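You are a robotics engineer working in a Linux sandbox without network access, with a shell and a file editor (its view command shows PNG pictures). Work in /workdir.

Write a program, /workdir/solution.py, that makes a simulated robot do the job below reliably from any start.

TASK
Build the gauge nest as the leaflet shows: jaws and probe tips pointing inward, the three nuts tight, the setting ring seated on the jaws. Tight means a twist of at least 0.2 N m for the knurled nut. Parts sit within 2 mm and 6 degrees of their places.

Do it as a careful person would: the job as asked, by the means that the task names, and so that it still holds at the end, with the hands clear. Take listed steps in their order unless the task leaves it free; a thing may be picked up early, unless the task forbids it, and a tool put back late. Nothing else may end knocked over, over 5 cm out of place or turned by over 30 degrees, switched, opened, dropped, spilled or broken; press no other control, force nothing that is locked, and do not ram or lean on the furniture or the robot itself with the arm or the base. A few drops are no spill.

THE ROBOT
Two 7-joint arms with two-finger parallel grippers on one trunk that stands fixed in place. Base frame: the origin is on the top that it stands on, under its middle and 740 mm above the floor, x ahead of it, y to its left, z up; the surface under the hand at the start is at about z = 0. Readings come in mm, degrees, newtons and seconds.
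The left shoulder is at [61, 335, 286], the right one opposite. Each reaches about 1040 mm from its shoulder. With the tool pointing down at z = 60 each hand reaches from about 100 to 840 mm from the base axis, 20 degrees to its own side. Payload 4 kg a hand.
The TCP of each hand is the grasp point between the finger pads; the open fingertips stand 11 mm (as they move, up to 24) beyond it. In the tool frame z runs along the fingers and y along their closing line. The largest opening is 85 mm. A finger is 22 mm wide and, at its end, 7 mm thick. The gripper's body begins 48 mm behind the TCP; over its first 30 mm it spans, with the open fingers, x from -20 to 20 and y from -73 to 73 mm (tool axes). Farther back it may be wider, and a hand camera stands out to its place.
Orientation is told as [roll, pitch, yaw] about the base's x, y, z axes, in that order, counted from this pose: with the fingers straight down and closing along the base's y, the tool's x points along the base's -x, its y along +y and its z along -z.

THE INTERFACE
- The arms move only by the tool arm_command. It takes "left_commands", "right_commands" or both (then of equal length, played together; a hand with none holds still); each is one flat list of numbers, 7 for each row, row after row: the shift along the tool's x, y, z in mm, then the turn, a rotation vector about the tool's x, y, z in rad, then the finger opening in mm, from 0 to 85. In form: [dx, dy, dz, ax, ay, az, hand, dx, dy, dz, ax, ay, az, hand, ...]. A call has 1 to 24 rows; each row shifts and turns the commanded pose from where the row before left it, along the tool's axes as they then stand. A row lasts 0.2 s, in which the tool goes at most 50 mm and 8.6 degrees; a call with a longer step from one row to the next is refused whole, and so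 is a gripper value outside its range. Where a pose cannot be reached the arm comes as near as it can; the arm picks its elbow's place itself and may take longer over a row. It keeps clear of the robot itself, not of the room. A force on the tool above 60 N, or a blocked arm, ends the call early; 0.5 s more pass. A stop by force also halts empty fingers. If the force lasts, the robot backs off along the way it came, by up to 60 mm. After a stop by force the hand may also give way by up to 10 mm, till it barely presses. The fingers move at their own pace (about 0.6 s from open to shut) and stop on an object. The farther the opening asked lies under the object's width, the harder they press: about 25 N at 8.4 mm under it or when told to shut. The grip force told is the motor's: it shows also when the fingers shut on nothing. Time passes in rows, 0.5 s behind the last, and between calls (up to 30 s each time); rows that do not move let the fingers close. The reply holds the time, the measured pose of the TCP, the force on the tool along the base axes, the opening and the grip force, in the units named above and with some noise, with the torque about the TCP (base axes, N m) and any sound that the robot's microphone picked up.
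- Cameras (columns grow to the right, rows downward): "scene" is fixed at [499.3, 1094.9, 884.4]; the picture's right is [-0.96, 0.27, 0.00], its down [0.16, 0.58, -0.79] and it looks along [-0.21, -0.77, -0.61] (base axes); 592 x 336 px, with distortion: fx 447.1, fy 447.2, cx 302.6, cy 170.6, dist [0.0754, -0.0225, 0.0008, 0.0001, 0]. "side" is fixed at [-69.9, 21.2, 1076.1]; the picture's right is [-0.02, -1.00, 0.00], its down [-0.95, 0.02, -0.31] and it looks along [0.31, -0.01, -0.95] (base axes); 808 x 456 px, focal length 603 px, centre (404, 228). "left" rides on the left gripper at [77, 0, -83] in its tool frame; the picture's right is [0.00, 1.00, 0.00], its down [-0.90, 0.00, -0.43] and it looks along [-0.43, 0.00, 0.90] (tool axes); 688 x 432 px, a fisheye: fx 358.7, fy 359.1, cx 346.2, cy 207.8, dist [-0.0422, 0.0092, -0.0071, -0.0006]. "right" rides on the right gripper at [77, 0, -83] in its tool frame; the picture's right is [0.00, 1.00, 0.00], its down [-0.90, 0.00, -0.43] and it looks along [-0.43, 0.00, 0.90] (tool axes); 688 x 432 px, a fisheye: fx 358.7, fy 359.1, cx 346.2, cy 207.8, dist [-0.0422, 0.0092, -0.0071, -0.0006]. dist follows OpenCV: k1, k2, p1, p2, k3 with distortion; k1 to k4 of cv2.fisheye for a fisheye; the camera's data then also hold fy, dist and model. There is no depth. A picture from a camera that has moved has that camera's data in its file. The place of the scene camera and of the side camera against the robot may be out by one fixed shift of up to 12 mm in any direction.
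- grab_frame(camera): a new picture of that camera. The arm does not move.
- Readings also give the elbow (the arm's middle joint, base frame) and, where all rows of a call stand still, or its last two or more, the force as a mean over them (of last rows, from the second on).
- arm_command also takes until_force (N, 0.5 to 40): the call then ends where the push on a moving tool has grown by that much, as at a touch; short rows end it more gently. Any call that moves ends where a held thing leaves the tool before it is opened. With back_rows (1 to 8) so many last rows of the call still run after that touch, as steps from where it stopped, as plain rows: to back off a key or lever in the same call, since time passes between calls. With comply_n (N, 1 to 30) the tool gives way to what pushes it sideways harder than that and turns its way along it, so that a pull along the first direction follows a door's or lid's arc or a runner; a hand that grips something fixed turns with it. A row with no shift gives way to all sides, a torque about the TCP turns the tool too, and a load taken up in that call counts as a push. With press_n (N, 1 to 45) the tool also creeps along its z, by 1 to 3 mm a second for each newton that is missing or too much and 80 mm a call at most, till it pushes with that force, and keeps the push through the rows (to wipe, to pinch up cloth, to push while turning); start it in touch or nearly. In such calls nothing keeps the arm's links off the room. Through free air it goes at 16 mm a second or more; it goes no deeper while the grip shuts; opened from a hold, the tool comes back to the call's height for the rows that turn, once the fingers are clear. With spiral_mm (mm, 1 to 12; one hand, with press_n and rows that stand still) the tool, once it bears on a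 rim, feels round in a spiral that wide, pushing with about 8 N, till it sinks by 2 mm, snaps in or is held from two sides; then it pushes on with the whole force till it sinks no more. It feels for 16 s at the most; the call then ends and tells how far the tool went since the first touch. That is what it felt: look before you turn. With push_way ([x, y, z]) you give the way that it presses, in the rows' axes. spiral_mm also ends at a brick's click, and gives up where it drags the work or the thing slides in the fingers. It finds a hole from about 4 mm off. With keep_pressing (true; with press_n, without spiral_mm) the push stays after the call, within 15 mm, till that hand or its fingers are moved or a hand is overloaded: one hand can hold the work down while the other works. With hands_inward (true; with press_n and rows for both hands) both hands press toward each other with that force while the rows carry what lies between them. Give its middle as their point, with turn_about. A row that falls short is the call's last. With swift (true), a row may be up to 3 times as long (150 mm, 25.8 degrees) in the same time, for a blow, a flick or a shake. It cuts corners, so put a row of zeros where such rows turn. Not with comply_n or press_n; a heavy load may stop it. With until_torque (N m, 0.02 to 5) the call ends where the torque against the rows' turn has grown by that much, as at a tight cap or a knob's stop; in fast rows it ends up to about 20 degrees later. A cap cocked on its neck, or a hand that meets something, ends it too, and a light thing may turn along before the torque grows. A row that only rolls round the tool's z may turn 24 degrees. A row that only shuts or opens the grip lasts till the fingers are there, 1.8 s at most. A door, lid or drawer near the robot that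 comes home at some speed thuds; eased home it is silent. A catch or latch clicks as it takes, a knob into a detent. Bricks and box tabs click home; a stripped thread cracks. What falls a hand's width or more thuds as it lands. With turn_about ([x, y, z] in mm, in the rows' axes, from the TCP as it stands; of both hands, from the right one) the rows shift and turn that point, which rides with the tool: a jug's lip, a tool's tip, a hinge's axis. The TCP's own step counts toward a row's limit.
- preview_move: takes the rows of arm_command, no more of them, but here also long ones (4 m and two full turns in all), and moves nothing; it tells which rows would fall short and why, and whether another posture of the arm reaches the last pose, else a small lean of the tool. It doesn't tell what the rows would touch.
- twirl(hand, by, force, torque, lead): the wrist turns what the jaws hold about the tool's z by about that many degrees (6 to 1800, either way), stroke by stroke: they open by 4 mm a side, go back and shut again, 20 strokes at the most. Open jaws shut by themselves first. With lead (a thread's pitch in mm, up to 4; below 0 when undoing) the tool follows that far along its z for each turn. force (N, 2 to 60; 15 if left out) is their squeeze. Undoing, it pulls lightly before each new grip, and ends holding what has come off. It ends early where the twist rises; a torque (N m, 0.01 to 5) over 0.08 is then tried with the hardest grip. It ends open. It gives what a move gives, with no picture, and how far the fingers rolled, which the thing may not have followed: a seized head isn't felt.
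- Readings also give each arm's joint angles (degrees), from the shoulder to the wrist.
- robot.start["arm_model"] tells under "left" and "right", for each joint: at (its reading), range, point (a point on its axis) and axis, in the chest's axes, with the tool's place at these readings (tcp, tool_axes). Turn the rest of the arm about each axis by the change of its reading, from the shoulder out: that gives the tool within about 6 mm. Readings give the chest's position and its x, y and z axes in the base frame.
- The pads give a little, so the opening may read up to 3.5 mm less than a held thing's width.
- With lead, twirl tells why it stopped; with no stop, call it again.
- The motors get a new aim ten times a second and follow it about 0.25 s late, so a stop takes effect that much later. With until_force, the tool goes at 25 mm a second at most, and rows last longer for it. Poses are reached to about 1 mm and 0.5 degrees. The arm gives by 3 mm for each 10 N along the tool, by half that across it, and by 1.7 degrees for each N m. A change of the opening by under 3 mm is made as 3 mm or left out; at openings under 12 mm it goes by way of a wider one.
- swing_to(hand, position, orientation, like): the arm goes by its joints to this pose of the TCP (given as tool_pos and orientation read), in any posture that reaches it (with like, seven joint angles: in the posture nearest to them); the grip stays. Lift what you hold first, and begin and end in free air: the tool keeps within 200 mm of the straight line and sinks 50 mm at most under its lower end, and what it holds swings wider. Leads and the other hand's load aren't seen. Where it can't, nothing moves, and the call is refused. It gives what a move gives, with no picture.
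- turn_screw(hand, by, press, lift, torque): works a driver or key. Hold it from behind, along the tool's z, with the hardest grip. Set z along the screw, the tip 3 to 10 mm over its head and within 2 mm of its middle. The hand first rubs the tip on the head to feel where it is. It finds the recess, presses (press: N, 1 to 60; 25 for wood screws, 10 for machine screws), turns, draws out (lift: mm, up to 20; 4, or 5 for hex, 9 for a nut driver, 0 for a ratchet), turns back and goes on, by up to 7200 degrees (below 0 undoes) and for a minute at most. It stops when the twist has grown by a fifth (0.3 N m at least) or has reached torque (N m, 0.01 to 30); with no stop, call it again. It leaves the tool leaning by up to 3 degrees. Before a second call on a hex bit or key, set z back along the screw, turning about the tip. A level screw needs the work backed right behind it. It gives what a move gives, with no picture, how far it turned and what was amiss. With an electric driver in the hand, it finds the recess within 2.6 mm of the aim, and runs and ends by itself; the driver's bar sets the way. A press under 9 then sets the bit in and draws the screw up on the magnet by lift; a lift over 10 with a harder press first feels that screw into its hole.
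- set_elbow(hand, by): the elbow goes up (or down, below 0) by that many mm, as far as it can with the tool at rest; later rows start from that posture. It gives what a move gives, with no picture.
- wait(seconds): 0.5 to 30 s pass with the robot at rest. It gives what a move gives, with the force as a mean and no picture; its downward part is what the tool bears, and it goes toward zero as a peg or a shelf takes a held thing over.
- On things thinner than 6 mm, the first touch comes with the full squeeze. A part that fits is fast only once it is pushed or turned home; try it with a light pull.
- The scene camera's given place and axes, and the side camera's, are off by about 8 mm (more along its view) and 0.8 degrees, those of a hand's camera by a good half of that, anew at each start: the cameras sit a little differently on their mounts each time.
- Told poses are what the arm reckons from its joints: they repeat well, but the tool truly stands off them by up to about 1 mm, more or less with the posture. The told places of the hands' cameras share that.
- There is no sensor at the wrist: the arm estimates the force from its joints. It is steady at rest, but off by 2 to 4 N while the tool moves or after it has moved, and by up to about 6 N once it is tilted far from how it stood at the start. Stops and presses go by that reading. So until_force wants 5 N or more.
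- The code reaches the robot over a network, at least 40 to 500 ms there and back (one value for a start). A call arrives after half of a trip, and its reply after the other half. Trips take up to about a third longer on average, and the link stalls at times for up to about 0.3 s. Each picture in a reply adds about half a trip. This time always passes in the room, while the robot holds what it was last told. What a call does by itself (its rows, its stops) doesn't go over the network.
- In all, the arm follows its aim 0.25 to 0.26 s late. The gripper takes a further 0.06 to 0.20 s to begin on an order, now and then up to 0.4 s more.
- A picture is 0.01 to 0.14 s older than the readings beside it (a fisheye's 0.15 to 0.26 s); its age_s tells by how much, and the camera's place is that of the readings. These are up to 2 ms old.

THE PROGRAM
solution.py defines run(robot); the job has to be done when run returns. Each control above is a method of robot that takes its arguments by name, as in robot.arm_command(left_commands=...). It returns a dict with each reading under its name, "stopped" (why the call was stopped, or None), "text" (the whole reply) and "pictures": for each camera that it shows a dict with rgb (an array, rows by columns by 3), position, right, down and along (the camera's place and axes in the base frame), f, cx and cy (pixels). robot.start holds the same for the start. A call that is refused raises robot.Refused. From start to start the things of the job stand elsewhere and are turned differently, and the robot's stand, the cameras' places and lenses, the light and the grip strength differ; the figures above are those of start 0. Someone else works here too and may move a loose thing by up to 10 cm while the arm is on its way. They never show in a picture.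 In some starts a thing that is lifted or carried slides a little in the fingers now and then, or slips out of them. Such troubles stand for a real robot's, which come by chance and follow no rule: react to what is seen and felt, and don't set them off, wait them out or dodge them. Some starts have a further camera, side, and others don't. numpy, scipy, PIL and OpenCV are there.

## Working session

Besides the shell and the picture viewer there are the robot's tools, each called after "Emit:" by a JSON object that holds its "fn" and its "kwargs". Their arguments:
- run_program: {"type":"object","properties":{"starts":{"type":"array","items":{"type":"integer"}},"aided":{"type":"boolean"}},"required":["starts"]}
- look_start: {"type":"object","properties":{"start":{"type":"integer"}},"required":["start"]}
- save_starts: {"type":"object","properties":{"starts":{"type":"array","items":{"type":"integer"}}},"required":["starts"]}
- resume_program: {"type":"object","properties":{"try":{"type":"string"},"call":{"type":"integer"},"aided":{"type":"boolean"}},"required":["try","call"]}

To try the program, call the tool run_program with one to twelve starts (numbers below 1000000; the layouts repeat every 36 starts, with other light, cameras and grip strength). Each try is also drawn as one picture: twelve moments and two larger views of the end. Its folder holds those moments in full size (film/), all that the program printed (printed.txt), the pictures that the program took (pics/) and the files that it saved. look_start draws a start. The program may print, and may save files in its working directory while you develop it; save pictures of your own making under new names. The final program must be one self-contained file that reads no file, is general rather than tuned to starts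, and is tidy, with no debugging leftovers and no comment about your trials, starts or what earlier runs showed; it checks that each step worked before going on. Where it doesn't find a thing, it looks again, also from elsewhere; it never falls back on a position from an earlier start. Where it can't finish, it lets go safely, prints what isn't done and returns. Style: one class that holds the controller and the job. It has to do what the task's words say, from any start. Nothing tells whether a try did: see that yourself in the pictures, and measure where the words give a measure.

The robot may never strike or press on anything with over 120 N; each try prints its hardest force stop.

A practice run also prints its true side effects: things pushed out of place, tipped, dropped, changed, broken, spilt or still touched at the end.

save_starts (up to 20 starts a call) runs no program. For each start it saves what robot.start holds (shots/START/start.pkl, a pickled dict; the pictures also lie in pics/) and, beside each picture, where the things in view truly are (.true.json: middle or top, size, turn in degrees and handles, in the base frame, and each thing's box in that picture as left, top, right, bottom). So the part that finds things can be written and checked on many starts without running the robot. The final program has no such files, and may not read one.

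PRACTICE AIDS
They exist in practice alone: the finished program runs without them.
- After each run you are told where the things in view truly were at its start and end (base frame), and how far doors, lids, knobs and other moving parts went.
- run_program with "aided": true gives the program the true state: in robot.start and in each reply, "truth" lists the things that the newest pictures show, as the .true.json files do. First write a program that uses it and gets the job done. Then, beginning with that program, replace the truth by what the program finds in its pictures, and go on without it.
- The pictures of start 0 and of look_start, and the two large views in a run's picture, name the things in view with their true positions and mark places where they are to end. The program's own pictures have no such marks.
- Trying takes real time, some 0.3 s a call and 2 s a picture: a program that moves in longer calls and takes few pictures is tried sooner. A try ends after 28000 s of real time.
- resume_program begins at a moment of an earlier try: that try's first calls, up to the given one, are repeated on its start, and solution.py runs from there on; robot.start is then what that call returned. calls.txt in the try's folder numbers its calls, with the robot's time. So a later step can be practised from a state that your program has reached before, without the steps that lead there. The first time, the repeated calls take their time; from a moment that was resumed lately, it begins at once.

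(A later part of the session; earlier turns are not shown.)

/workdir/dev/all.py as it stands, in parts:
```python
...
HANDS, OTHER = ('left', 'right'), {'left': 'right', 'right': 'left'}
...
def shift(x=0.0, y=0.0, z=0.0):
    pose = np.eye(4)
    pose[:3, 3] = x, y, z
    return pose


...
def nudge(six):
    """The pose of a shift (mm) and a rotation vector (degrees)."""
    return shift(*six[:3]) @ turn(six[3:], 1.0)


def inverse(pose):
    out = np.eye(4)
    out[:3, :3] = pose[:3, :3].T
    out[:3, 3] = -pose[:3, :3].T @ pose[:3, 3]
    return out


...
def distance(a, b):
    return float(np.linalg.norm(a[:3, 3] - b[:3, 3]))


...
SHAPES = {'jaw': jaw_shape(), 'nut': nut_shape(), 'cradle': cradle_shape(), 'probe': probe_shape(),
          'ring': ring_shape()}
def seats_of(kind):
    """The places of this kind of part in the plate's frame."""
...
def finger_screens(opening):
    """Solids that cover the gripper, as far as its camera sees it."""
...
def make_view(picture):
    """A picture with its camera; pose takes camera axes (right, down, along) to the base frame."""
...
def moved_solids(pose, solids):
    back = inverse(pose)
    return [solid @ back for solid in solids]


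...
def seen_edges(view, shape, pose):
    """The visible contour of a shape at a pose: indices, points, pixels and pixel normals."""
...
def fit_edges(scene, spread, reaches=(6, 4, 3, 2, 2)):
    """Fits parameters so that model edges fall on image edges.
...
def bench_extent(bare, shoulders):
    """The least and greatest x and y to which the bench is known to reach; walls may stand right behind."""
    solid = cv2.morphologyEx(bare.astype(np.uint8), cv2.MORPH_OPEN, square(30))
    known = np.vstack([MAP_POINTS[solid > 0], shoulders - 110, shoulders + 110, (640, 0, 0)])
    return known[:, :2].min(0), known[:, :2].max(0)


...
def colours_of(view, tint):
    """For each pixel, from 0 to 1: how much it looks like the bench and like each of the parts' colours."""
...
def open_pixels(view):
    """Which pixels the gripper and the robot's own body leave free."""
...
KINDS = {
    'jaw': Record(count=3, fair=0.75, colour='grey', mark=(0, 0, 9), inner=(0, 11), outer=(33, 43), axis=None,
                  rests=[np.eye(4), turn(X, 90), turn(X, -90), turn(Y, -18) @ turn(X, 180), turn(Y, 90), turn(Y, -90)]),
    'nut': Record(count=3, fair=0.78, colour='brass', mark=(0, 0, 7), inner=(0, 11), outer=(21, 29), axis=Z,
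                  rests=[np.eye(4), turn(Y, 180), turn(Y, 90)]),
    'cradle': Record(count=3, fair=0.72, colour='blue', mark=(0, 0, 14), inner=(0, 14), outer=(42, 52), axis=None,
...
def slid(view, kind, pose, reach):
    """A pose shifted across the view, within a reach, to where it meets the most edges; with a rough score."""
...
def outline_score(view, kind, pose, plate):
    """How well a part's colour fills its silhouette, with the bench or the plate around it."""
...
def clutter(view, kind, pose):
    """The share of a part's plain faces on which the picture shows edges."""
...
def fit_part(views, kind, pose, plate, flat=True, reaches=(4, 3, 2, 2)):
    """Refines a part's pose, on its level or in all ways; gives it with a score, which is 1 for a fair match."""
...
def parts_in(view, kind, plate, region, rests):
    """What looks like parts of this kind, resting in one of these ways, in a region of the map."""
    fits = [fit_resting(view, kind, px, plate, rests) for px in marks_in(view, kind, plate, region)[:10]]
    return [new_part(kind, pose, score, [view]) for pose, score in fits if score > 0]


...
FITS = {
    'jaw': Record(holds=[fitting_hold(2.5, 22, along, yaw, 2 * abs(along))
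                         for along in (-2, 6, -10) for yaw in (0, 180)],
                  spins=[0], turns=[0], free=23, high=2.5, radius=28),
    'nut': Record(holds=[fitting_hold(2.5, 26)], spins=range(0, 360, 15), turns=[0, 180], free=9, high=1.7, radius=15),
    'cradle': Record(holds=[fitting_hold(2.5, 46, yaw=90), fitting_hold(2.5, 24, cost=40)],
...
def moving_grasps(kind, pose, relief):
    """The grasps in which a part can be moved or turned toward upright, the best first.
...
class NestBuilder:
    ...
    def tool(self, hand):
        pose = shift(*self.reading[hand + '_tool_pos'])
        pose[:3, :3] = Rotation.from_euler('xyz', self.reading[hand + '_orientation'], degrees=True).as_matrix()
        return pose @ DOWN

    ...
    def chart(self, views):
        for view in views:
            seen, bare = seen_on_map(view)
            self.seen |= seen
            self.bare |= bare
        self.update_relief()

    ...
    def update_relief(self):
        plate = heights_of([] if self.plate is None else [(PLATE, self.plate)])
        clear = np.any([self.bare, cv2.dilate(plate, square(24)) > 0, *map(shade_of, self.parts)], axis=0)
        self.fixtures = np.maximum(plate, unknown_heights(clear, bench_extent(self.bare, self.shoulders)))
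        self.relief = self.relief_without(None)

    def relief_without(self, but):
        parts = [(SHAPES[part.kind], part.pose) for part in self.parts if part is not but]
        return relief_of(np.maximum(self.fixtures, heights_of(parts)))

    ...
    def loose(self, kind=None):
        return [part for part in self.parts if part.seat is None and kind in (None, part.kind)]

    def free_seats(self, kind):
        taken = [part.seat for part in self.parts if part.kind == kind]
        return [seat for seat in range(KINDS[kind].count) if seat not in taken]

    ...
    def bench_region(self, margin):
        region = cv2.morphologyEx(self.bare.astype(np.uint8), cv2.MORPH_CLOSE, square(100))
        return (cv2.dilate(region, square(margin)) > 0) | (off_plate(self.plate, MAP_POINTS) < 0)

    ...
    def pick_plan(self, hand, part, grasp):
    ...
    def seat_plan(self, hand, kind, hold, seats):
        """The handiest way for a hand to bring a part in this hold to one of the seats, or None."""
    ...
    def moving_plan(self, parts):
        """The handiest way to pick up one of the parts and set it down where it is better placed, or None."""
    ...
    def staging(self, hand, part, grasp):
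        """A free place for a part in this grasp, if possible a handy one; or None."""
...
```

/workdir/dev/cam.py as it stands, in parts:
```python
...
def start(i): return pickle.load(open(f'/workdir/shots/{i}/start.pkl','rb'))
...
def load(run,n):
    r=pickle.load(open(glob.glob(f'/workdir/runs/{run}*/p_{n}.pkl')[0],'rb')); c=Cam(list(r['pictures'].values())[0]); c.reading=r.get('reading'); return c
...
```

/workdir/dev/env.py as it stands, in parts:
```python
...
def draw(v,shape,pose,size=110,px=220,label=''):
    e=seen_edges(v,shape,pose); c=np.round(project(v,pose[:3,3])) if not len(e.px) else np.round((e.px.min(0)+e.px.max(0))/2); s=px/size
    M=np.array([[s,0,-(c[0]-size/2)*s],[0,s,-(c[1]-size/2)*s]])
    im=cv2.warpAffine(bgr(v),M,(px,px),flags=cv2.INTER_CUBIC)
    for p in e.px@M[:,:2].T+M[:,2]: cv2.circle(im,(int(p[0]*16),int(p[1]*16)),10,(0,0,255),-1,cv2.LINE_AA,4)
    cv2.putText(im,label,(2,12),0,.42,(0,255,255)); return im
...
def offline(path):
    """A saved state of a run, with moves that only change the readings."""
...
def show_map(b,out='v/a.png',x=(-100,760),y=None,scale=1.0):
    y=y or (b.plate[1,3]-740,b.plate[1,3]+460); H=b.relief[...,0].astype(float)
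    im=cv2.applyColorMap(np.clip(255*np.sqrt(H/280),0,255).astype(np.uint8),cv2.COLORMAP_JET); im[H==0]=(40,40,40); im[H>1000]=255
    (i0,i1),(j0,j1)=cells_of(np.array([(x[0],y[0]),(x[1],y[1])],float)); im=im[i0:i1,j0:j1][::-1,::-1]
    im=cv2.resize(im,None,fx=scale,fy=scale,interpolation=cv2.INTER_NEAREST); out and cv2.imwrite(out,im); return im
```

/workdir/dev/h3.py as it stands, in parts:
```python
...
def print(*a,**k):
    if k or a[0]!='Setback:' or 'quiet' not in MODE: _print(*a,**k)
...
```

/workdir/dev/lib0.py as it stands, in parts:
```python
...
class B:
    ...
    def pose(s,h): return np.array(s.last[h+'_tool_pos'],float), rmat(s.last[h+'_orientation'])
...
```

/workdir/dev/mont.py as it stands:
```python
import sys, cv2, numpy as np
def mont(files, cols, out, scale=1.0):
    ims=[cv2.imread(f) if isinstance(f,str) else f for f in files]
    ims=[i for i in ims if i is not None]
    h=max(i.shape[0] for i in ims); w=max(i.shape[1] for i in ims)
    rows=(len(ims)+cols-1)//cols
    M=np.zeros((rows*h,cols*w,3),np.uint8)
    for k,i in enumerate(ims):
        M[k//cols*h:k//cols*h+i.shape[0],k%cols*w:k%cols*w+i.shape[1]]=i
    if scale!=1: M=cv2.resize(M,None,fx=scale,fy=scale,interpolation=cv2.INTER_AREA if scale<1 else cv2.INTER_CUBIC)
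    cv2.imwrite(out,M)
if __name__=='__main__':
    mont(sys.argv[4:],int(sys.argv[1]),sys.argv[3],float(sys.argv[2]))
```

```bash
cd /workdir && cat src/f_grasp.py; sed -n 150,302p src/f_find.py
```

```text
# ---------------------------------------------------------------- grasps

def span(first, last, gap=3.0):
    return np.arange(first, last + 0.1, gap)


def pinch(axis, width, enough, cost, *patches):
    """A way to pinch a part: the closing axis and the points that the pads may bear on, of which enough are wanted."""
    points = np.vstack([box_corners(*patch) for patch in patches])
    return Record(axis=axis, width=width, enough=enough, cost=cost, points=points)


PINCHES = {
    'jaw': [pinch(Y, 22, 16, 0, (span(-21, 21), [0], span(3, 12)), ([6, 9], [0], span(15, 21))),
            pinch(X, 49, 14, 8, ([0], span(-9, 9), span(3, 12)))],
    'nut': [pinch(Y, 26, 7, 0, ([0], [0], span(4, 13, 1)))],
    'cradle': [pinch(Y, 24, 12, 0, (span(-21, 21), [0], span(3, 9)), ([-20, -17, 17, 20], [0], span(12, 33))),
               pinch(X, 46, 16, 8, ([0], span(-9, 9), span(3, 21)))],
    'probe': [pinch(Y, 14, 10, 0, (span(-12, 12, 1.5), [0], [0])), pinch(X, 69, 1, 25, ([-1.2], [0], [0]))],
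    'ring': [pinch(Y, 80, 6, 0, ([0], [0], span(2, 24, 2)))]}


def fitting_hold(tips, width, along=0.0, yaw=0.0, cost=0.0):
    """A way to hold a part for fitting, with the fingertips at a level on it; hold is the tool's pose in its frame."""
    return Record(hold=shift(along, 0, tips + tip_reach(width)) @ turn(Z, yaw) @ DOWN, width=width, cost=cost)


# For each kind: the holds for fitting, its like turns about z where it lies and on its seat, how far over its seat
# it is free, how high it may seem to stand when it is home, and its radius.
FITS = {
    'jaw': Record(holds=[fitting_hold(2.5, 22, along, yaw, 2 * abs(along))
                         for along in (-2, 6, -10) for yaw in (0, 180)],
                  spins=[0], turns=[0], free=23, high=2.5, radius=28),
    'nut': Record(holds=[fitting_hold(2.5, 26)], spins=range(0, 360, 15), turns=[0, 180], free=9, high=1.7, radius=15),
    'cradle': Record(holds=[fitting_hold(2.5, 46, yaw=90), fitting_hold(2.5, 24, cost=40)],
                     spins=[0, 180], turns=[0, 180], free=9, high=2.5, radius=30),
    'probe': Record(holds=[fitting_hold(-5, 14, yaw=yaw) for yaw in (0, 180)],
                    spins=[0], turns=[0], free=16, high=2.5, radius=36),
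    'ring': Record(holds=[fitting_hold(11.5, 80)], spins=range(0, 360, 15), turns=range(0, 360, 60), free=16, high=2.5,
                   radius=44)}
TILTS = (0, -8, 8, -16, 16, -27, 27, -36, 36, -45, 45, -54, 54, -63, 63)
HOVER, SQUEEZE = 70.0, 12.0
NUT_WIDTH, NUT_START = 26.0, 5.8          # a nut meets the thread this far over its seat
STROKE, TIGHT = 58.0, 0.21                # degrees for each grip on a nut; the twist to reach, N m
FIRM = 34.0                               # N; a grip this strong draws a nut well past that twist at once


def cheapest(plans):
    return min(plans, key=lambda plan: plan.cost, default=None)


def hover_over(tool, share=1.0):
    """Where the hand waits before a grasp: back along the fingers and higher."""
    return shift(z=0.35 * share * HOVER) @ tool @ shift(z=-0.65 * share * HOVER)


def finger_points(width, opening):
    """Points on the fingers, over their way from the opening to the part's width, in tool axes."""
    return np.array([(x, side * y, tip_reach(width) - back)
                     for back, thick, half in ((0, 7, 11), (12, 11, 11), (24, 15, 11), (38, 30, 20))
                     for x in np.linspace(-half, half, 5) for side in (-1, 1)
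                     for y in np.linspace(width / 2 + 1, opening / 2 + thick, 3)])


def finger_costs(relief, tools, width):
    """For tool poses: the opening to come down with, and a cost for tight room that is infinite if there is none."""
    openings, costs, near = np.minimum(width + np.array([14.0, 7.0]), 85), [], relief[..., :6]
    for extra, opening in zip((0, 12), openings):
        points = finger_points(width, opening) @ tools[:, :3, :3].transpose(0, 2, 1) + tools[:, None, :3, 3]
        room = np.minimum(off_relief(near, points + 5 * Z).min(1), 7)
        costs.append(np.where(off_relief(near, points).min(1) > 0.9, extra + 5 * (7 - room), np.inf))
    return openings[np.argmin(costs, 0)], np.min(costs, 0)


def fitting_grasps(kind, pose, relief):
    """The grasps in which a part that lies at this pose can be fitted."""
    grasps = []
    for spin, (rank, way) in itertools.product(FITS[kind].spins, enumerate(FITS[kind].holds)):
        alike = pose @ turn(Z, spin)
        (opening,), (cost,) = finger_costs(relief, (alike @ way.hold)[None], way.width)
        if pose[2, 2] > 0.85 and cost < np.inf:
            grasps.append(Record(pose=alike, hold=way.hold, width=way.width, opening=opening, cost=cost + way.cost,
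                                 rest=grounded(kind, np.eye(4)), drop=0.0, rank=rank))
    return grasps


def hand_is_over_bench(tools):
    """Which tool poses keep the gripper's body and its camera well off the bench."""
    return (tools[:, 2, :3] @ HAND_BALLS[:, :3].T + tools[:, 2, 3:] - HAND_BALLS[:, 3]).min(1) > 13


def turns_from_upright(pose):
    return int(pose[2, 2] < 0.7) + int(pose[2, 2] < -0.7)


def pinch_holds(kind, pose, way, closing, tilt):
    """Tool poses in the part's frame that pinch it well at this closing direction and tilt, and their costs."""
    up = pose[2, :3]
    down = unit(closing * (closing @ up) - up)
    across, ahead = np.cross(closing, down), turn(closing, tilt)[:3, :3] @ down
    axes = np.column_stack([np.cross(closing, ahead), closing, ahead])
    corners, middle = np.vstack(SHAPES[kind].corners), way.points.mean(0)
    overhang = 11 * abs(axes[:, 0] @ up) + (way.width / 2 + 14) * abs(closing @ up)
    slides, levels = np.array(list(itertools.product(span(-21, 21), (2.5, 5, 8, 11, 14.5, 18, 22, 27, 33)))).T
    depths = ((corners @ up).min() + levels + overhang - middle @ up) / (down @ up)
    tips = middle + slides[:, None] * across + depths[:, None] * down
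    on_pad, body = (way.points - tips[:, None]) @ axes, (corners - tips[:, None]) @ axes
    covered = (np.abs(on_pad[..., 0]) < 9) & (on_pad[..., 2] < -2) & (on_pad[..., 2] > -34)
    count = covered.sum(1)
    good = (count >= 0.55 * way.enough) & ~((np.abs(body[..., 0]) < 22) & (body[..., 2] < -40)).any(1)
    lever = (covered @ ((way.points - middle) @ across)) / np.maximum(count, 1)
    scant = 1 - np.minimum(count / way.enough, 1)
    costs = way.cost + 0.4 * abs(tilt) + np.abs(lever) + 0.2 * np.abs(slides) + 40 * scant
    holds = np.tile(np.eye(4), (len(tips), 1, 1))
    holds[:, :3, :3], holds[:, :3, 3] = axes, tips - tip_reach(way.width) * ahead
    return holds[good], costs[good]


def moving_grasps(kind, pose, relief):
    """The grasps in which a part can be moved or turned toward upright, the best first.

    Each tells how the part is to rest then, and how far it has to be held over the bench for the fingers' sake.
    """
    grasps = []
    ways = enumerate(itertools.product(PINCHES[kind], (1, -1), TILTS))
    for spin, (rank, (way, sign, tilt)) in itertools.product(FITS[kind].spins, ways):
        alike = pose @ turn(Z, spin)
        if abs(alike[2, :3] @ way.axis) > 0.45:
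            continue
        holds, costs = pinch_holds(kind, alike, way, sign * way.axis, tilt)
        if not len(holds):
            continue
        openings, room = finger_costs(relief, alike @ holds, way.width)
        room[~hand_is_over_bench(alike @ holds)] = np.inf
        for rest in KINDS[kind].rests:
            lean = np.degrees(np.arccos(np.clip(-(rest @ holds[0])[2, 2], -1, 1)))
            if lean > 65 or abs(rest[2, :3] @ way.axis) > 0.1 or turns_from_upright(rest) > turns_from_upright(pose):
                continue
            tools = grounded(kind, rest) @ holds
            drops = np.maximum(2 - (tools[:, 2] @ [[-11, 11], [0, 0], [tip_reach(way.width)] * 2, [1, 1]]).min(1), 0)
            totals = costs + room + 3 * drops + 0.3 * lean + 300 * turns_from_upright(rest)
            totals[(drops > 7) | ~hand_is_over_bench(tools)] = np.inf
            best = totals.argmin()
            if totals[best] < np.inf:
                grasps.append(Record(pose=alike, hold=holds[best], width=way.width, opening=openings[best],
                                     cost=totals[best], rest=grounded(kind, rest), drop=drops[best], rank=rank))
    return sorted(grasps, key=lambda grasp: grasp.cost)


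def drag_ways(kind, pose, relief):
    """The two free lines that lead a part farthest into the open."""
    corners, level, ways = corners_of(kind, pose), lowest(kind, pose), []
    for angle in range(0, 360, 30):
        line = carry(turn(Z, angle), 70 * X)
        end = middle_of(kind, pose) * [1, 1, 0] + line
        blocked = np.mean([relief[cells_of(corners + share * line)][:, 0] > level + 2
                           for share in np.linspace(0.2, 1, 9)])
        room = off_relief(relief, end + np.array([100 * Z, (level + 30) * Z])) @ [1, 2]
        ways.append(Record(line=line, cost=3000 * blocked - 2 * room + 0.5 * abs(end[0] - 330)))
    return sorted(ways, key=lambda way: way.cost)[:2]


def touches(kind, pose, relief):
    """Tool poses at which the shut fingers bear on the broadest high place of a part, and their costs."""
    heights, found = heights_of([(SHAPES[kind], pose)]), []
    top = np.unravel_index(cv2.GaussianBlur(heights.astype(np.float32), (0, 0), 3).argmax(), MAP_SIZE)
    for lean, bearing, roll in itertools.product((0, 20, 35, 50), range(0, 360, 30), range(0, 360, 90)):
        tool = turn(Z, bearing) @ turn(Y, lean) @ turn(Z, roll) @ DOWN
        tip = np.array([*-np.sign(tool[2, :2].round(2)) * (11, 7), tip_reach(0)])
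        tool = shift(*MAP_POINTS[top] + heights[top] * Z - carry(tool, tip)) @ tool
        if (lean or not roll) and off_relief(relief, carry(tool, finger_points(0, 0))).min() > 0.9:
            found.append(Record(tool=tool, cost=lean))
    return found
    peaks = (contrast == cv2.dilate(contrast, square(30))) & (contrast > 0.3) & (shown > 0.9) & region[window]
    return px[peaks][np.argsort(-contrast[peaks])]


def edge_maps(view):
    """For eight directions: how near each pixel lies to an image edge across that direction."""
    if not hasattr(view, 'edges'):
        gx, gy = (cv2.Sobel(view.image, -1, *order, scale=0.125) for order in ((1, 0), (0, 1)))
        gain = 80 / (12 + cv2.blur(view.light, (5, 5)))
        slopes = [gain * np.linalg.norm(gx * float(np.cos(a)) + gy * float(np.sin(a)), axis=2)
                  for a in np.arange(8) * np.pi / 8]
        slack = np.ones((max(int(2.2 * view.focal[0] / view.pose[2, 3]) | 1, 1),) * 2)
        view.edges = np.array([cv2.blur(cv2.dilate(ramp(slopes[k] - 0.7 * slopes[k - 4], 1.5, 9), slack), (3, 3))
                               for k in range(8)], np.float16)
    return view.edges


def inner_points(shape):
    return np.vstack([c.mean(0) + 0.6 * (c[::max(len(c) // 8, 1)] - c.mean(0)) for c in shape.corners])


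def slid(view, kind, pose, reach):
    """A pose shifted across the view, within a reach, to where it meets the most edges; with a rough score."""
    maps, edges, middle = edge_maps(view), seen_edges(view, SHAPES[kind], pose), middle_of(kind, pose)
    if edges.share < 0.5:
        return pose, 0.0
    steps = np.unique(np.round(np.linspace(-reach, reach, 21) * view.focal[0] / distance(view.pose, pose)).astype(int))
    slides = np.dstack(np.meshgrid(steps, steps)).reshape(-1, 2)
    bins = np.round(np.arctan2(*edges.normals.T[::-1]) * 8 / np.pi).astype(int) % 8
    at = np.clip(np.round(edges.px).astype(int)[:, None] + slides, 0, np.array(maps.shape[:0:-1]) - 1)
    scores = maps[bins[:, None], at[..., 1], at[..., 0]].mean(0, np.float32)
    body = project(view, carry(pose, inner_points(SHAPES[kind])))
    scores *= 1 - sample(view.colours['bench'], body[:, None] + slides).mean(0)
    best = on_level(view, project(view, middle) + slides[scores.argmax()], middle[2])
    return shift(*best - middle) @ pose, scores.max()


def best_of(fits, count):
    """The best few of some pairs of a pose and a score."""
    return sorted(fits, key=lambda fit: -fit[1])[:count]


def guesses_at(view, kind, px, level, rest):
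    """Poses of a part that rests in this way at this level with its mark near this pixel, each with a rough score."""
    traits, rest = KINDS[kind], shift(z=level) @ grounded(kind, rest)
    upright = traits.axis is not None and abs(rest[2, :3] @ traits.axis) > 0.9
    for yaw in [0] if upright else range(0, 360, 6 if kind == 'probe' else 10):
        mark = carry(turn(Z, yaw) @ rest, traits.mark)
        pose = shift(*on_level(view, px, mark[2]) - mark) @ turn(Z, yaw) @ rest
        yield slid(view, kind, pose, 4 if kind == 'probe' else 13)


def silhouette(view, shape, pose):
    mask = np.zeros(view.clipped.shape, np.uint8)
    for corners in shape.corners:
        px = np.clip(project(view, carry(pose, corners)), -2000, 2000)
        cv2.fillConvexPoly(mask, cv2.convexHull(np.round(16 * px).astype(np.int32)), 1, shift=4)
    return mask


def outline_score(view, kind, pose, plate):
    """How well a part's colour fills its silhouette, with the bench or the plate around it."""
    body = silhouette(view, SHAPES[kind], pose)
    band = np.ones((2 * max(round(2.5 * view.focal[0] / distance(view.pose, pose)), 2) + 1,) * 2)
    near = cv2.dilate(body, band)
    around = (cv2.dilate(near, band) > near) & (view.free > 0.5)
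    inside = (cv2.erode(body, np.ones((3, 3))) > 0) & (view.free > 0.5)
    if not inside.any() or not around.any():
        return 0.0
    colour = view.colours[KINDS[kind].colour]
    if kind == 'probe':        # bright steel, but for its tail
        colour = 1 - np.max([view.colours[name] for name in ('bench', 'brass', 'blue')], axis=0)
    if kind == 'jaw':          # its upright faces mirror the bench, darkly
        colour = np.maximum(colour, ramp(view.light / np.median(view.light[around]), 0.65, 0.5))
    ground = np.maximum(view.colours['bench'], silhouette(view, PLATE_RIM, plate))
    filled = ramp(np.maximum(colour, view.clipped)[inside].mean(), 0.4, 0.85)
    return float(filled * ramp(ground[around].mean(), 0.2, 0.5))


def clutter(view, kind, pose):
    """The share of a part's plain faces on which the picture shows edges."""
    columns, rows = np.round(seen_edges(view, SHAPES[kind], pose).px).astype(int).T
    lines = np.zeros(view.clipped.shape, np.uint8)
    lines[rows, columns] = 1
    faces = cv2.erode(silhouette(view, SHAPES[kind], pose), np.ones((5, 5))) > cv2.dilate(lines, np.ones((7, 7)))
    slopes = cv2.magnitude(*np.gradient(80 * np.log(view.light + 12)))[faces & (view.free > 0.5)]
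    return ramp(slopes, 3, 7).sum() / (len(slopes) + 10)


def lacks_mark(views, kind, pose):
    """Whether the views show the place of a part's mark, but none of them its colour there."""
    mark = carry(pose, [KINDS[kind].mark])
    colours = [sample(cv2.blur(view.colours[KINDS[kind].colour], (5, 5)), project(view, mark))[0] for view in views
               if in_picture(view, project(view, mark))[0] and not hidden(mark, view.pose[:3, 3], view.screens)[0]]
    return max(colours, default=1.0) < 0.2


def fit_part(views, kind, pose, plate, flat=True, reaches=(4, 3, 2, 2)):
    """Refines a part's pose, on its level or in all ways; gives it with a score, which is 1 for a fair match."""
    middle, shape = middle_of(kind, pose), SHAPES[kind]

    def placed(x):
        six = [x[0], x[1], 0, 0, 0, x[2]] if flat else x
        return shift(*middle) @ nudge(six) @ shift(*-middle) @ pose
    spread = (4, 4, 8) if flat else (4, 4, 4, 10, 10, 10)
    x, support = fit_edges(lambda x: [(view, shape, placed(x)) for view in views], spread, reaches)
    if kind == 'nut' and pose[2, 2] < -0.7:          # only its boss tells an upturned nut from an upright one
        support *= 1.35 if max(edge_support(view, NUT_BOSS, placed(x)) for view in views) > 0.18 else 0.6
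    if kind not in ('nut', 'probe'):
        support *= 1 - 0.5 * ramp(np.mean([clutter(view, kind, placed(x)) for view in views]), 0.08, 0.22)
    outline = np.mean([outline_score(view, kind, placed(x), plate) for view in views])
    shown = max(seen_edges(view, shape, placed(x)).share for view in views)
    return placed(x), float(support * outline * ramp(shown, 0.3, 0.9)) / KINDS[kind].fair


def fits_propped(views, kind, pose, seen_in, plate):
    """Poses and scores for a part that seems to be at this pose in one view, but may lean or lie on something."""
    middle, tilts = middle_of(kind, pose), range(-45, 46, 15)
    leans = [(*tilt, yaw) for tilt in itertools.product(tilts, tilts) for yaw in (-12, 0, 12) if np.hypot(*tilt) < 50]
    guesses = [slid(seen_in, kind, shift(*middle) @ turn(lean, 1) @ shift(*-middle) @ pose, 10) for lean in leans]
    ray = seen_in.pose[:3, 3] - middle
    for (guess, _), rise in itertools.product([(pose, 0), *best_of(guesses, 7)], (0, 7, 14, 22, 31)):
        found, score = fit_part(views, kind, shift(*rise * ray / ray[2]) @ guess, plate, False, (7, 5, 3, 2, 2))
        if score > DOUBTFUL and lowest(kind, found) > -3:
            yield levelled(kind, shift(z=max(-lowest(kind, found), 0)) @ found), score


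def fit_resting(view, kind, px, plate, rests):
    """The best pose and score for a part that rests on the bench or the plate with its mark near this pixel."""
    off = off_plate(plate, on_level(view, px, PLATE_TOP))
    levels = [0.0] * int(off > -15) + [PLATE_TOP] * int(off < 15)
    fits = [fit_part([view], kind, pose, plate) for level in levels for rest in rests
            for pose, score in best_of(guesses_at(view, kind, px, level, rest), 3)
            if score > 0.25 and outline_score(view, kind, pose, plate) > 0]
    return max(fits, key=lambda fit: fit[1], default=(None, 0.0))


def parts_in(view, kind, plate, region, rests):
    """What looks like parts of this kind, resting in one of these ways, in a region of the map."""
    fits = [fit_resting(view, kind, px, plate, rests) for px in marks_in(view, kind, plate, region)[:10]]
    return [new_part(kind, pose, score, [view]) for pose, score in fits if score > 0]


def reaches_into(one, other):
    points = carry(inverse(other.pose) @ one.pose, inner_points(SHAPES[one.kind]))
    return any((points @ solid[:, :3].T + solid[:, 3] < -2).all(1).any() for solid in SHAPES[other.kind].solids)


def lie_alike(kind, a, b):
    """Whether two poses put a part in the same place with the same side up."""
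    axis = KINDS[kind].axis
    tilt = np.linalg.norm(a[2, :3] - b[2, :3]) if axis is None else np.linalg.norm((a - b)[:3, :3] @ axis)
    return tilt < 0.14 and np.linalg.norm(middle_of(kind, a) - middle_of(kind, b)) < 3.5
```

```bash
cd /workdir && cat > dev/t13.py <<'E'
exec(open('/workdir/dev/env.py').read())
b=offline('048_start112/st/29.pz')
b.hand='right'
for k,p in enumerate(b.loose('jaw')): p.seat=k; p.pose=b.plate@seats_of('jaw')[k]
far=[p for p in b.loose('nut') if p.pose[1,3]<-1000][0]
for k,p in enumerate([p for p in b.loose('nut') if p is not far]): p.seat=k; p.pose=b.plate@seats_of('nut')[k]
b.update_relief()
print([(p.kind,p.pose[:3,3].round()) for p in b.parts if p.seat is not None])
for h in HANDS: print(h,b.seat_plan(h,'nut',FITS['nut'].holds[0].hold,b.free_seats('nut')))
t=time.time(); pl=b.moving_plan([far]); print(pl and (pl.hand,pl.cost),time.time()-t)
G=moving_grasps('nut',far.pose,b.relief_without(far))
n=0
for g in G:
    p=b.pick_plan('right',far,g)
    if p:
        s=b.staging('right',far,g); print(g.rank,g.rest[2].round(1),round(g.cost),round(p.cost),s and (s.handy,s.pose[:3,3])); n+=1
        if n>12: break
E
python3 dev/t13.py; python3 - <<'E'
import json,glob
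for f in sorted(glob.glob('/workdir/runs/047_start112/pics/*.json'))[4:]:
    d=json.load(open(f)); p=d['position']; a=d['along']; t=-p[2]/a[2]
    print(f[-14:-5],p,[round(p[i]+t*a[i]) for i in (0,1)])
E
```

```text
[('jaw', array([ 391., -489.,   12.])), ('nut', array([ 402., -489.,   26.])), ('nut', array([ 307., -434.,   26.])), ('jaw', array([ 313., -444.,   12.])), ('jaw', array([ 312., -534.,   12.]))]
left None
right namespace(hand='right', seat=2, place=array([[ -0.5 ,   0.87,   0.  , -32.  ],
       [ -0.87,  -0.5 ,   0.  , -55.43],
       [  0.  ,   0.  ,   1.  ,  26.  ],
       [  0.  ,   0.  ,   0.  ,   1.  ]]), joints=array([-41.32,  19.18,   0.02, 123.96,   0.06,  36.89, 101.02]), cost=np.float64(40.087928564297854))
('right', np.float64(46.5111206278422)) 2.8634989261627197
2 [0. 0. 1. 0.] 6 60 (True, array([ 260., -760.,    0.]))
16 [0. 0. 1. 0.] 6 47 (True, array([ 260., -760.,    0.]))
2 [0. 0. 1. 0.] 6 58 (True, array([ 260., -760.,    0.]))
16 [0. 0. 1. 0.] 6 49 (True, array([ 260., -760.,    0.]))
2 [0. 0. 1. 0.] 6 56 (True, array([ 260., -760.,    0.]))
16 [0. 0. 1. 0.] 6 67 (True, array([ 260., -760.,    0.]))
2 [0. 0. 1. 0.] 6 54 (True, array([ 260., -760.,    0.]))
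16 [0. 0. 1. 0.] 6 107 (True, array([ 260., -760.,    0.]))
2 [0. 0. 1. 0.] 6 52 (True, array([ 260., -760.,    0.]))
16 [0. 0. 1. 0.] 6 79 (True, array([ 260., -760.,    0.]))
2 [0. 0. 1. 0.] 6 51 (True, array([ 260., -760.,    0.]))
16 [0. 0. 1. 0.] 6 69 (True, array([ 260., -760.,    0.]))
2 [0. 0. 1. 0.] 6 50 (True, array([ 260., -760.,    0.]))
009_right [301.3, -269.1, 411.1] [205, -99]
013_right [356.9, -549.1, 411.3] [454, -378]
016_right [396.7, -632.3, 311.2] [470, -503]
021_right [409.1, -486.4, 248.6] [290, -486]
025_right [397.8, -338.9, 311.0] [472, -467]
029_right [374.1, -657.8, 409.6] [374, -853]
033_right [386.4, -862.7, 363.4] [233, -1132]
039_right [587.9, -337.8, 363.6] [857, -183]
044_right [186.2, 56.2, 409.3] [89, 226]
048_right [472.8, 42.1, 363.9] [628, 311]
/057_left [313.9, -275.8, 275.6] [197, -480]
/061_left [226.1, -425.3, 325.0] [250, -383]
/066_left [581.2, 262.8, 406.2] [484, 431]
/069_left [-16.3, 98.1, 405.5] [152, 195]
/073_left [291.1, 388.6, 405.5] [124, 484]
/076_left [431.8, 736.1, 358.3] [280, 1000]
/081_left [583.6, 158.3, 405.7] [752, 255]
/086_left [614.9, 467.3, 358.5] [616, 772]
093_right [420.7, -229.5, 178.2] [429, -315]
102_right [349.6, -469.8, 157.3] [311, -535]
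109_right [349.1, -470.1, 190.1] [305, -548]
113_right [306.7, -275.4, 178.5] [302, -361]
122_right [349.0, -509.1, 158.0] [312, -444]
129_right [349.2, -509.5, 190.0] [304, -431]
133_right [308.7, -441.3, 151.6] [187, -385]
148_right [420.0, -241.5, 178.4] [420, -326]
157_right [469.2, -490.3, 157.4] [395, -490]
163_right [469.7, -489.3, 189.5] [378, -489]
167_right [275.8, -790.0, 178.5] [215, -730]
176_right [479.1, -490.6, 157.8] [404, -490]
184_right [477.8, -505.8, 208.6] [379, -485]
188_right [479.0, -489.9, 204.9] [382, -490]
314_right [480.9, -518.1, 207.1] [388, -484]
318_right [396.2, -672.4, 178.5] [470, -630]
327_right [344.9, -501.1, 157.6] [308, -436]
334_right [329.6, -506.4, 209.4] [301, -415]
338_right [344.1, -500.4, 204.6] [296, -416]
461_right [317.6, -503.3, 206.3] [301, -405]
```

```bash
cd /workdir && cat > dev/t14.py <<'E'
exec(open('/workdir/dev/env.py').read())
from PIL import Image
b=offline('048_start112/st/29.pz')
b.hand='right'
def pic(f):
    d=json.load(open(f)); d['rgb']=np.array(Image.open(f[:-5]+'.png').convert('RGB')); return make_view(d)
R='/workdir/runs/047_start112/pics/'
S=start(4) if 0 else None
nom={}
L=pickle.load(open('/workdir/runs/048_start112/views.pkl','rb'))
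for h in HANDS:
    nom[h]=inverse([v for v in L if v['hand']==h][0]['tool'])@pic(R+f'000_{h}.json').pose
b.seen[:]=False; b.bare[:]=False; V=[]
for f in sorted(glob.glob(R+'*.json')):
    h=f.split('_')[-1][:-5]; n=int(f.split('/')[-1][:3])
    if h not in HANDS or n>90: continue
    v=pic(f); v.hand=h; v.tool=v.pose@inverse(nom[h]); v.pose=v.tool@b.mount[h]
    v.screens=moved_solids(v.tool,finger_screens(85))+b.pillars
    v.colours,v.free=colours_of(v,b.tint[h]),open_pixels(v); v.n=n; V.append(v); b.chart([v])
    if h=='right' and n:
        print(n,bench_extent(b.bare,b.shoulders),[(k[0],p.pose[:2,3].round(),round(p.score,2)) for k in ('nut','ring') for p in parts_in(v,k,b.plate,b.bench_region(0),KINDS[k].rests[:1]) if p.score>.3])
show_map(b,scale=1.5)
for k,p in enumerate(b.loose('jaw')): p.seat=k; p.pose=b.plate@seats_of('jaw')[k]
far=[p for p in b.loose('nut') if p.pose[1,3]<-1000][0]
for k,p in enumerate([p for p in b.loose('nut') if p is not far]): p.seat=k; p.pose=b.plate@seats_of('nut')[k]
b.update_relief()
t=time.time(); pl=b.moving_plan([far]); print(pl and (pl.hand,pl.cost),time.time()-t)
E
python3 dev/t14.py; sed -n 20,68p runs/047_start112/calls.txt | tr '\n' ';'
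```

```text
9 (array([ -49.9, -439.9]), array([640. , 440.1])) []
13 (array([ -49.9, -439.9]), array([640. , 440.1])) []
16 (array([ -49.9, -439.9]), array([640. , 440.1])) []
21 (array([ -49.9, -439.9]), array([640. , 440.1])) []
25 (array([ -49.9, -439.9]), array([640. , 440.1])) []
29 (array([ -49.9, -439.9]), array([640. , 440.1])) []
33 (array([ -49.9, -439.9]), array([640. , 440.1])) []
39 (array([ -49.9, -439.9]), array([640. , 440.1])) []
44 (array([ -49.9, -439.9]), array([640. , 440.1])) []
48 (array([ -49.9, -439.9]), array([640. , 440.1])) []
None 2.4091098308563232
20 74.5 s swing_to;21 75.5 s arm_command;22 75.9 s grab_frame;23 81.7 s swing_to;24 82.7 s arm_command;25 83.1 s grab_frame;26 90.5 s swing_to;27 101.0 s swing_to;28 102.1 s arm_command;29 102.4 s grab_frame;30 105.4 s swing_to;31 109.4 s swing_to;32 110.4 s arm_command;33 110.7 s grab_frame;34 115.2 s swing_to;35 116.2 s arm_command;36 116.5 s grab_frame;37 124.9 s swing_to;38 137.9 s swing_to;39 144.6 s swing_to;40 147.4 s swing_to;41 148.5 s arm_command;42 148.8 s grab_frame;43 159.2 s swing_to;44 160.2 s arm_command;45 160.5 s grab_frame;46 164.1 s swing_to;47 167.0 s swing_to;48 168.0 s arm_command;49 168.3 s grab_frame;50 175.2 s swing_to;51 176.2 s arm_command;52 176.4 s grab_frame;53 185.1 s swing_to;54 186.1 s arm_command;55 186.5 s grab_frame;56 191.8 s swing_to;57 192.9 s arm_command;58 193.2 s grab_frame;59 196.1 s swing_to;60 199.2 s swing_to;61 200.2 s arm_command;62 200.5 s grab_frame;63 204.8 s swing_to;64 207.5 s swing_to;65 208.5 s arm_command;66 208.8 s grab_frame;67 213.5 s swing_to;68 216.9 s swing_to;
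```

```bash
cd /workdir && sed -i 's/b.chart(\[v\])/NestBuilder.chart(b,[v])/' dev/t14.py && python3 dev/t14.py
```

```text
9 (array([  -52., -1148.]), array([640., 484.])) []
13 (array([  -52., -1148.]), array([750., 484.])) [('n', array([ 463., -634.]), 1.25), ('n', array([ 382., -206.]), 0.7)]
16 (array([  -52., -1148.]), array([750., 484.])) [('n', array([ 462., -633.]), 1.16)]
21 (array([  -52., -1148.]), array([750., 484.])) [('n', array([ 221., -738.]), 1.09)]
25 (array([  -52., -1148.]), array([752., 484.])) [('n', array([ 463., -634.]), 1.16), ('n', array([ 222., -735.]), 1.26), ('r', array([ 134., -629.]), 0.44)]
29 (array([  -52., -1148.]), array([752., 484.])) [('n', array([  388., -1009.]), 1.2), ('n', array([ 222., -736.]), 1.22), ('n', array([ 463., -632.]), 1.22), ('r', array([ 134., -630.]), 0.48)]
33 (array([  -52., -1150.]), array([752., 484.])) [('n', array([  389., -1008.]), 1.2)]
39 (array([  -52., -1150.]), array([752., 484.])) []
44 (array([  -52., -1150.]), array([752., 620.])) [('r', array([264., 210.]), 0.36)]
48 (array([  -52., -1150.]), array([752., 620.])) []
('right', np.float64(46.5111206278422)) 2.85463547706604
```

View /workdir/v/a.png

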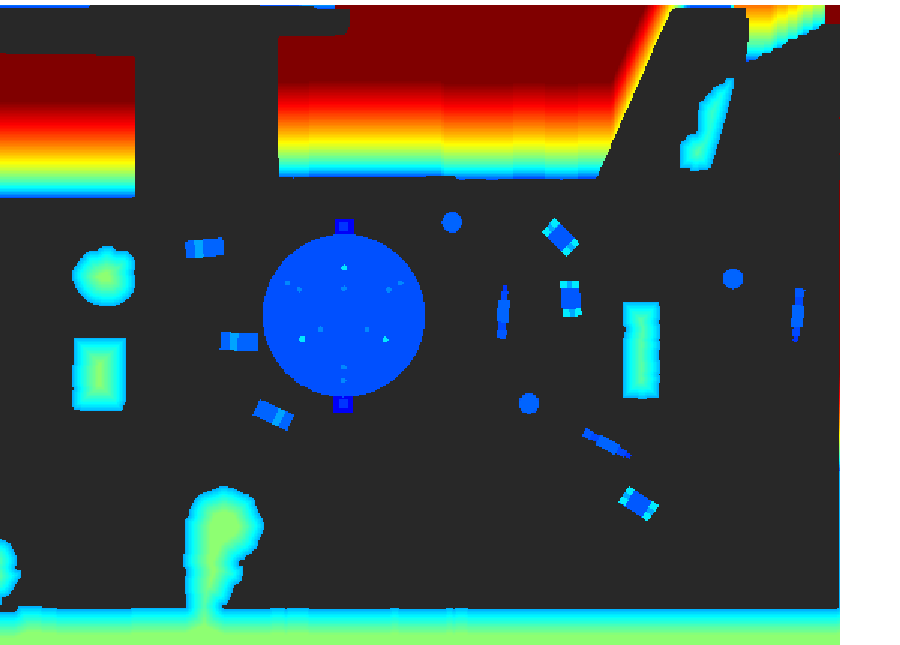

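```bash
cd /workdir && sed -e 's/if h not in HANDS or n>90: continue/if h not in HANDS or n>90 or 25<n<57: continue/' dev/t14.py > dev/t15.py && python3 dev/t15.py | tail -1
```

```text
None 1.7037067413330078
```

View /workdir/v/a.png

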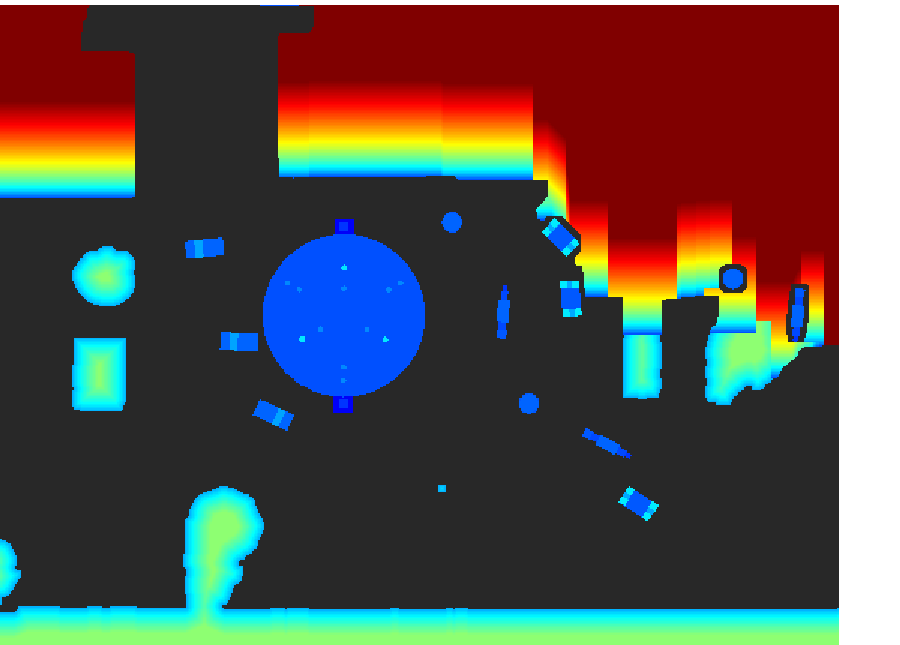

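```bash
cd /workdir && cat > dev/t16.py <<'E'
exec(open('/workdir/dev/t14.py').read().split("b.seen[:]=False")[0])
ims=[]
def parts(v,pose,k='ring'):
    p,s=fit_part([v],k,pose,b.plate)
    x,sup=fit_edges(lambda x:[(v,SHAPES[k],p@nudge([*x,0,0,0,0]))],(1,1),(2,2))
    return p,f'{s:.2f} s{sup:.2f} o{outline_score(v,k,p,b.plate):.2f} c{clutter(v,k,p):.2f} v{seen_edges(v,SHAPES[k],p).share:.2f}'
for R in ('/workdir/runs/047_start112/pics/','/workdir/runs/048_start112/pics/'):
  for f in sorted(glob.glob(R+'*.json')):
    h=f.split('_')[-1][:-5]; n=int(f.split('/')[-1][:3])
    if h not in HANDS or n>170: continue
    v=pic(f); v.hand=h; v.tool=v.pose@inverse(nom[h]); v.pose=v.tool@b.mount[h]
    v.screens=moved_solids(v.tool,finger_screens(85))+b.pillars
    v.colours,v.free=colours_of(v,b.tint[h]),open_pixels(v)
    for P in (shift(134,-630),shift(263,210)):
        if seen_edges(v,SHAPES['ring'],P).share>.6 and distance(v.pose,P)<620:
            if h=='left': P=slid(v,'ring',P,13)[0]
            p,t=parts(v,P); print(R[14:17],n,h,P[:2,3],round(distance(v.pose,P)),t); ims.append(draw(v,SHAPES['ring'],p,size=130,px=260,label=f'{n} '+t))
ims=ims[:15]+[0*ims[0]]*(-len(ims[:15])%5)
cv2.imwrite('v/a.png',np.vstack([np.hstack(ims[i:i+5]) for i in range(0,len(ims),5)]))
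E
python3 dev/t16.py
```

```text
047 0 left [256.11 214.28] 446 0.21 s0.52 o0.44 c0.23 v1.00
047 0 right [ 134. -630.] 413 0.76 s0.84 o0.50 c0.09 v1.00
047 25 right [ 134. -630.] 508 0.43 s0.88 o0.34 c0.14 v1.00
047 29 right [ 134. -630.] 482 0.48 s0.90 o0.58 c0.29 v1.00
047 44 right [263. 210.] 449 0.35 s0.60 o0.65 c0.26 v1.00
047 48 right [263. 210.] 451 0.15 s0.62 o0.28 c0.30 v0.88
047 57 left [ 143.97 -619.44] 472 0.43 s0.49 o0.54 c0.11 v1.00
047 66 left [264.41 200.69] 519 0.23 s0.70 o0.36 c0.28 v1.00
047 69 left [251.75 208.75] 499 0.39 s0.55 o0.55 c0.16 v1.00
048 0 left [256.11 214.28] 446 0.21 s0.52 o0.44 c0.23 v1.00
048 0 right [ 134. -630.] 413 0.76 s0.84 o0.50 c0.09 v1.00
048 25 right [ 134. -630.] 509 0.41 s0.86 o0.31 c0.12 v1.00
048 29 right [ 134. -630.] 481 0.49 s0.91 o0.60 c0.27 v1.00
048 39 right [263. 210.] 455 0.93 s0.60 o0.84 c0.00 v1.00
```

View /workdir/v/a.png

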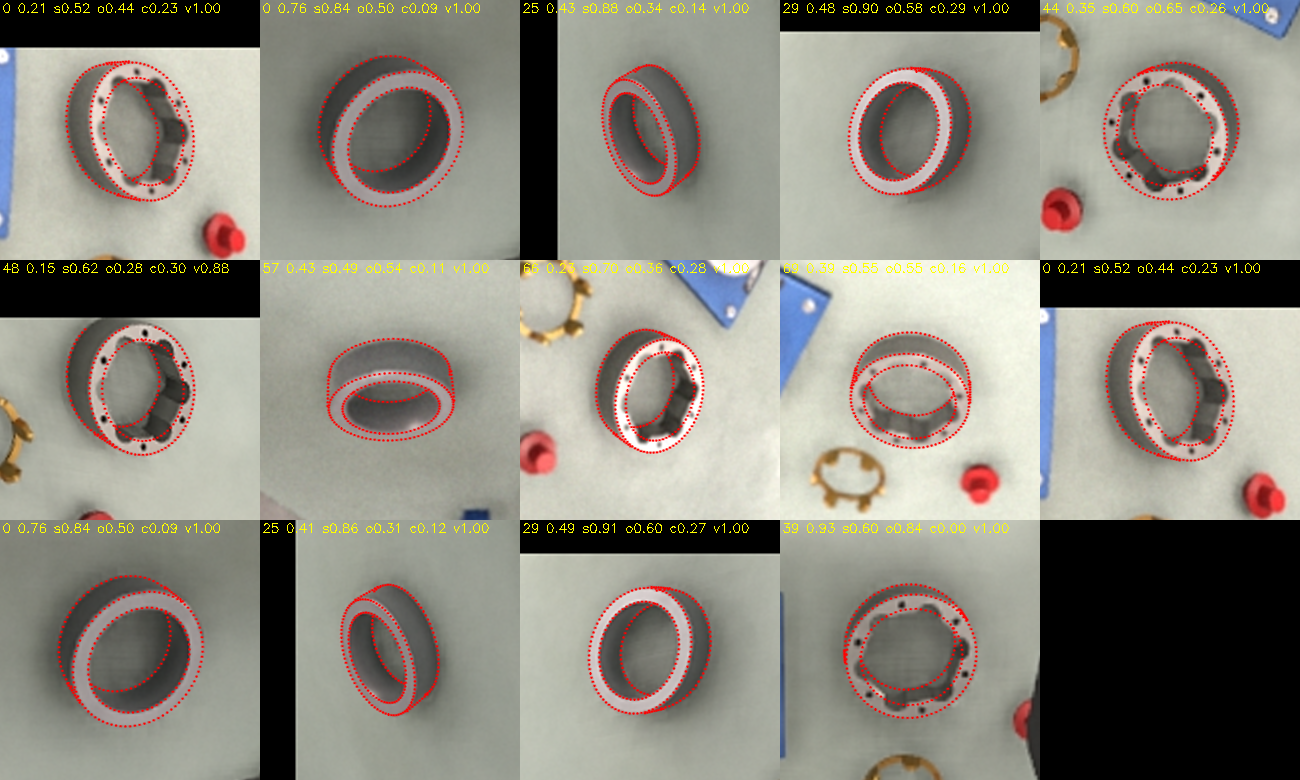

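```bash
cd /workdir && ls -d runs/*/vw | wc -l; ls -d runs/*/pics | wc -l; ls runs/*/pics/*.png | wc -l; ls runs | tr '\n' ' '; python3 - <<'E'
import json,numpy as np,collections
L=json.load(open('/workdir/dev/layouts.json'))
NAMES=['stepped jaw','knurled nut','probe cradle','gauge probe','setting ring']
D=collections.defaultdict(list)
for k,l in L.items():
    for t in l['things']:
        D[t['name']].append(np.array(t['centre'][:2])-l['plate'])
for n,v in D.items():
    v=np.array(v); print(n,len(v),v.min(0).round(),v.max(0).round(),np.linalg.norm(v,axis=1).max().round())
E
```

```text
91
146
11153
003_start0 004_start0 005_start0 006_start0 007_start0 008_start0 009_start0 010_start1 010_start4 011_start13 011_start19 011_start2 011_start21 011_start25 011_start7 012_start9 013_start9 014_start0 014_start1 014_start9 015_start0 015_start1 015_start9 016_start0 017_start0 018_start0 019_start0 020_start0 021_start11 021_start13 021_start18 021_start2 021_start25 021_start26 021_start28 021_start30 021_start34 022_start11 022_start13 022_start28 022_start30 022_start34 022_start37 022_start39 022_start40 022_start41 022_start42 023_start44 023_start45 023_start46 023_start47 023_start48 023_start49 023_start50 023_start51 024_start46 025_start48 026_start51 027_start44 028_start52 028_start53 029_start54 029_start55 029_start56 029_start57 029_start58 029_start59 029_start60 029_start61 030_start62 030_start63 030_start64 030_start65 030_start66 030_start67 030_start68 030_start69 031_start70 031_start71 031_start72 031_start73 031_start74 031_start75 031_start76 031_start77 032_start78 032_start79 032_start80 032_start81 032_start82 032_start83 032_start84 032_start85 032_start86 032_start87 033_start86 034_start86 035_start87 036_start87 037_start87 038_start87 039_start87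 040_start87 041_start100 041_start101 041_start102 041_start103 041_start104 041_start105 041_start106 041_start107 041_start108 041_start109 042_start101 042_start102 042_start105 043_start103 043_start108 044_start124 044_start125 044_start126 044_start127 044_start128 044_start129 044_start130 044_start131 044_start132 044_start133 044_start134 044_start135 045_start124 045_start133 046_start105 046_start126 046_start133 046_start83 047_start110 047_start111 047_start112 047_start113 047_start114 047_start115 047_start116 047_start117 047_start118 047_start169 048_start112 stepped jaw 108 [-257. -166.] [266. 239.] 297.0
probe cradle 108 [-268. -582.] [263.  82.] 584.0
gauge probe 108 [-263. -605.] [182. -41.] 605.0
setting ring 36 [-245. -573.] [ 205. -100.] 582.0
knurled nut 108 [-312. -602.] [ 216. -101.] 602.0
leaflet 35 [ 249. -144.] [295. 488.] 548.0
rubber boot 33 [ 55. 316.] [ 55. 316.] 321.0
steel ball 14 [-75. 305.] [-41. 341.] 344.0
cage ring 6 [ 65. 525.] [ 65. 525.] 529.0
probe rest 19 [ -45. -394.] [ -45. -394.] 396.0
inner race 1 [ 62. 613.] [ 62. 613.] 617.0
```

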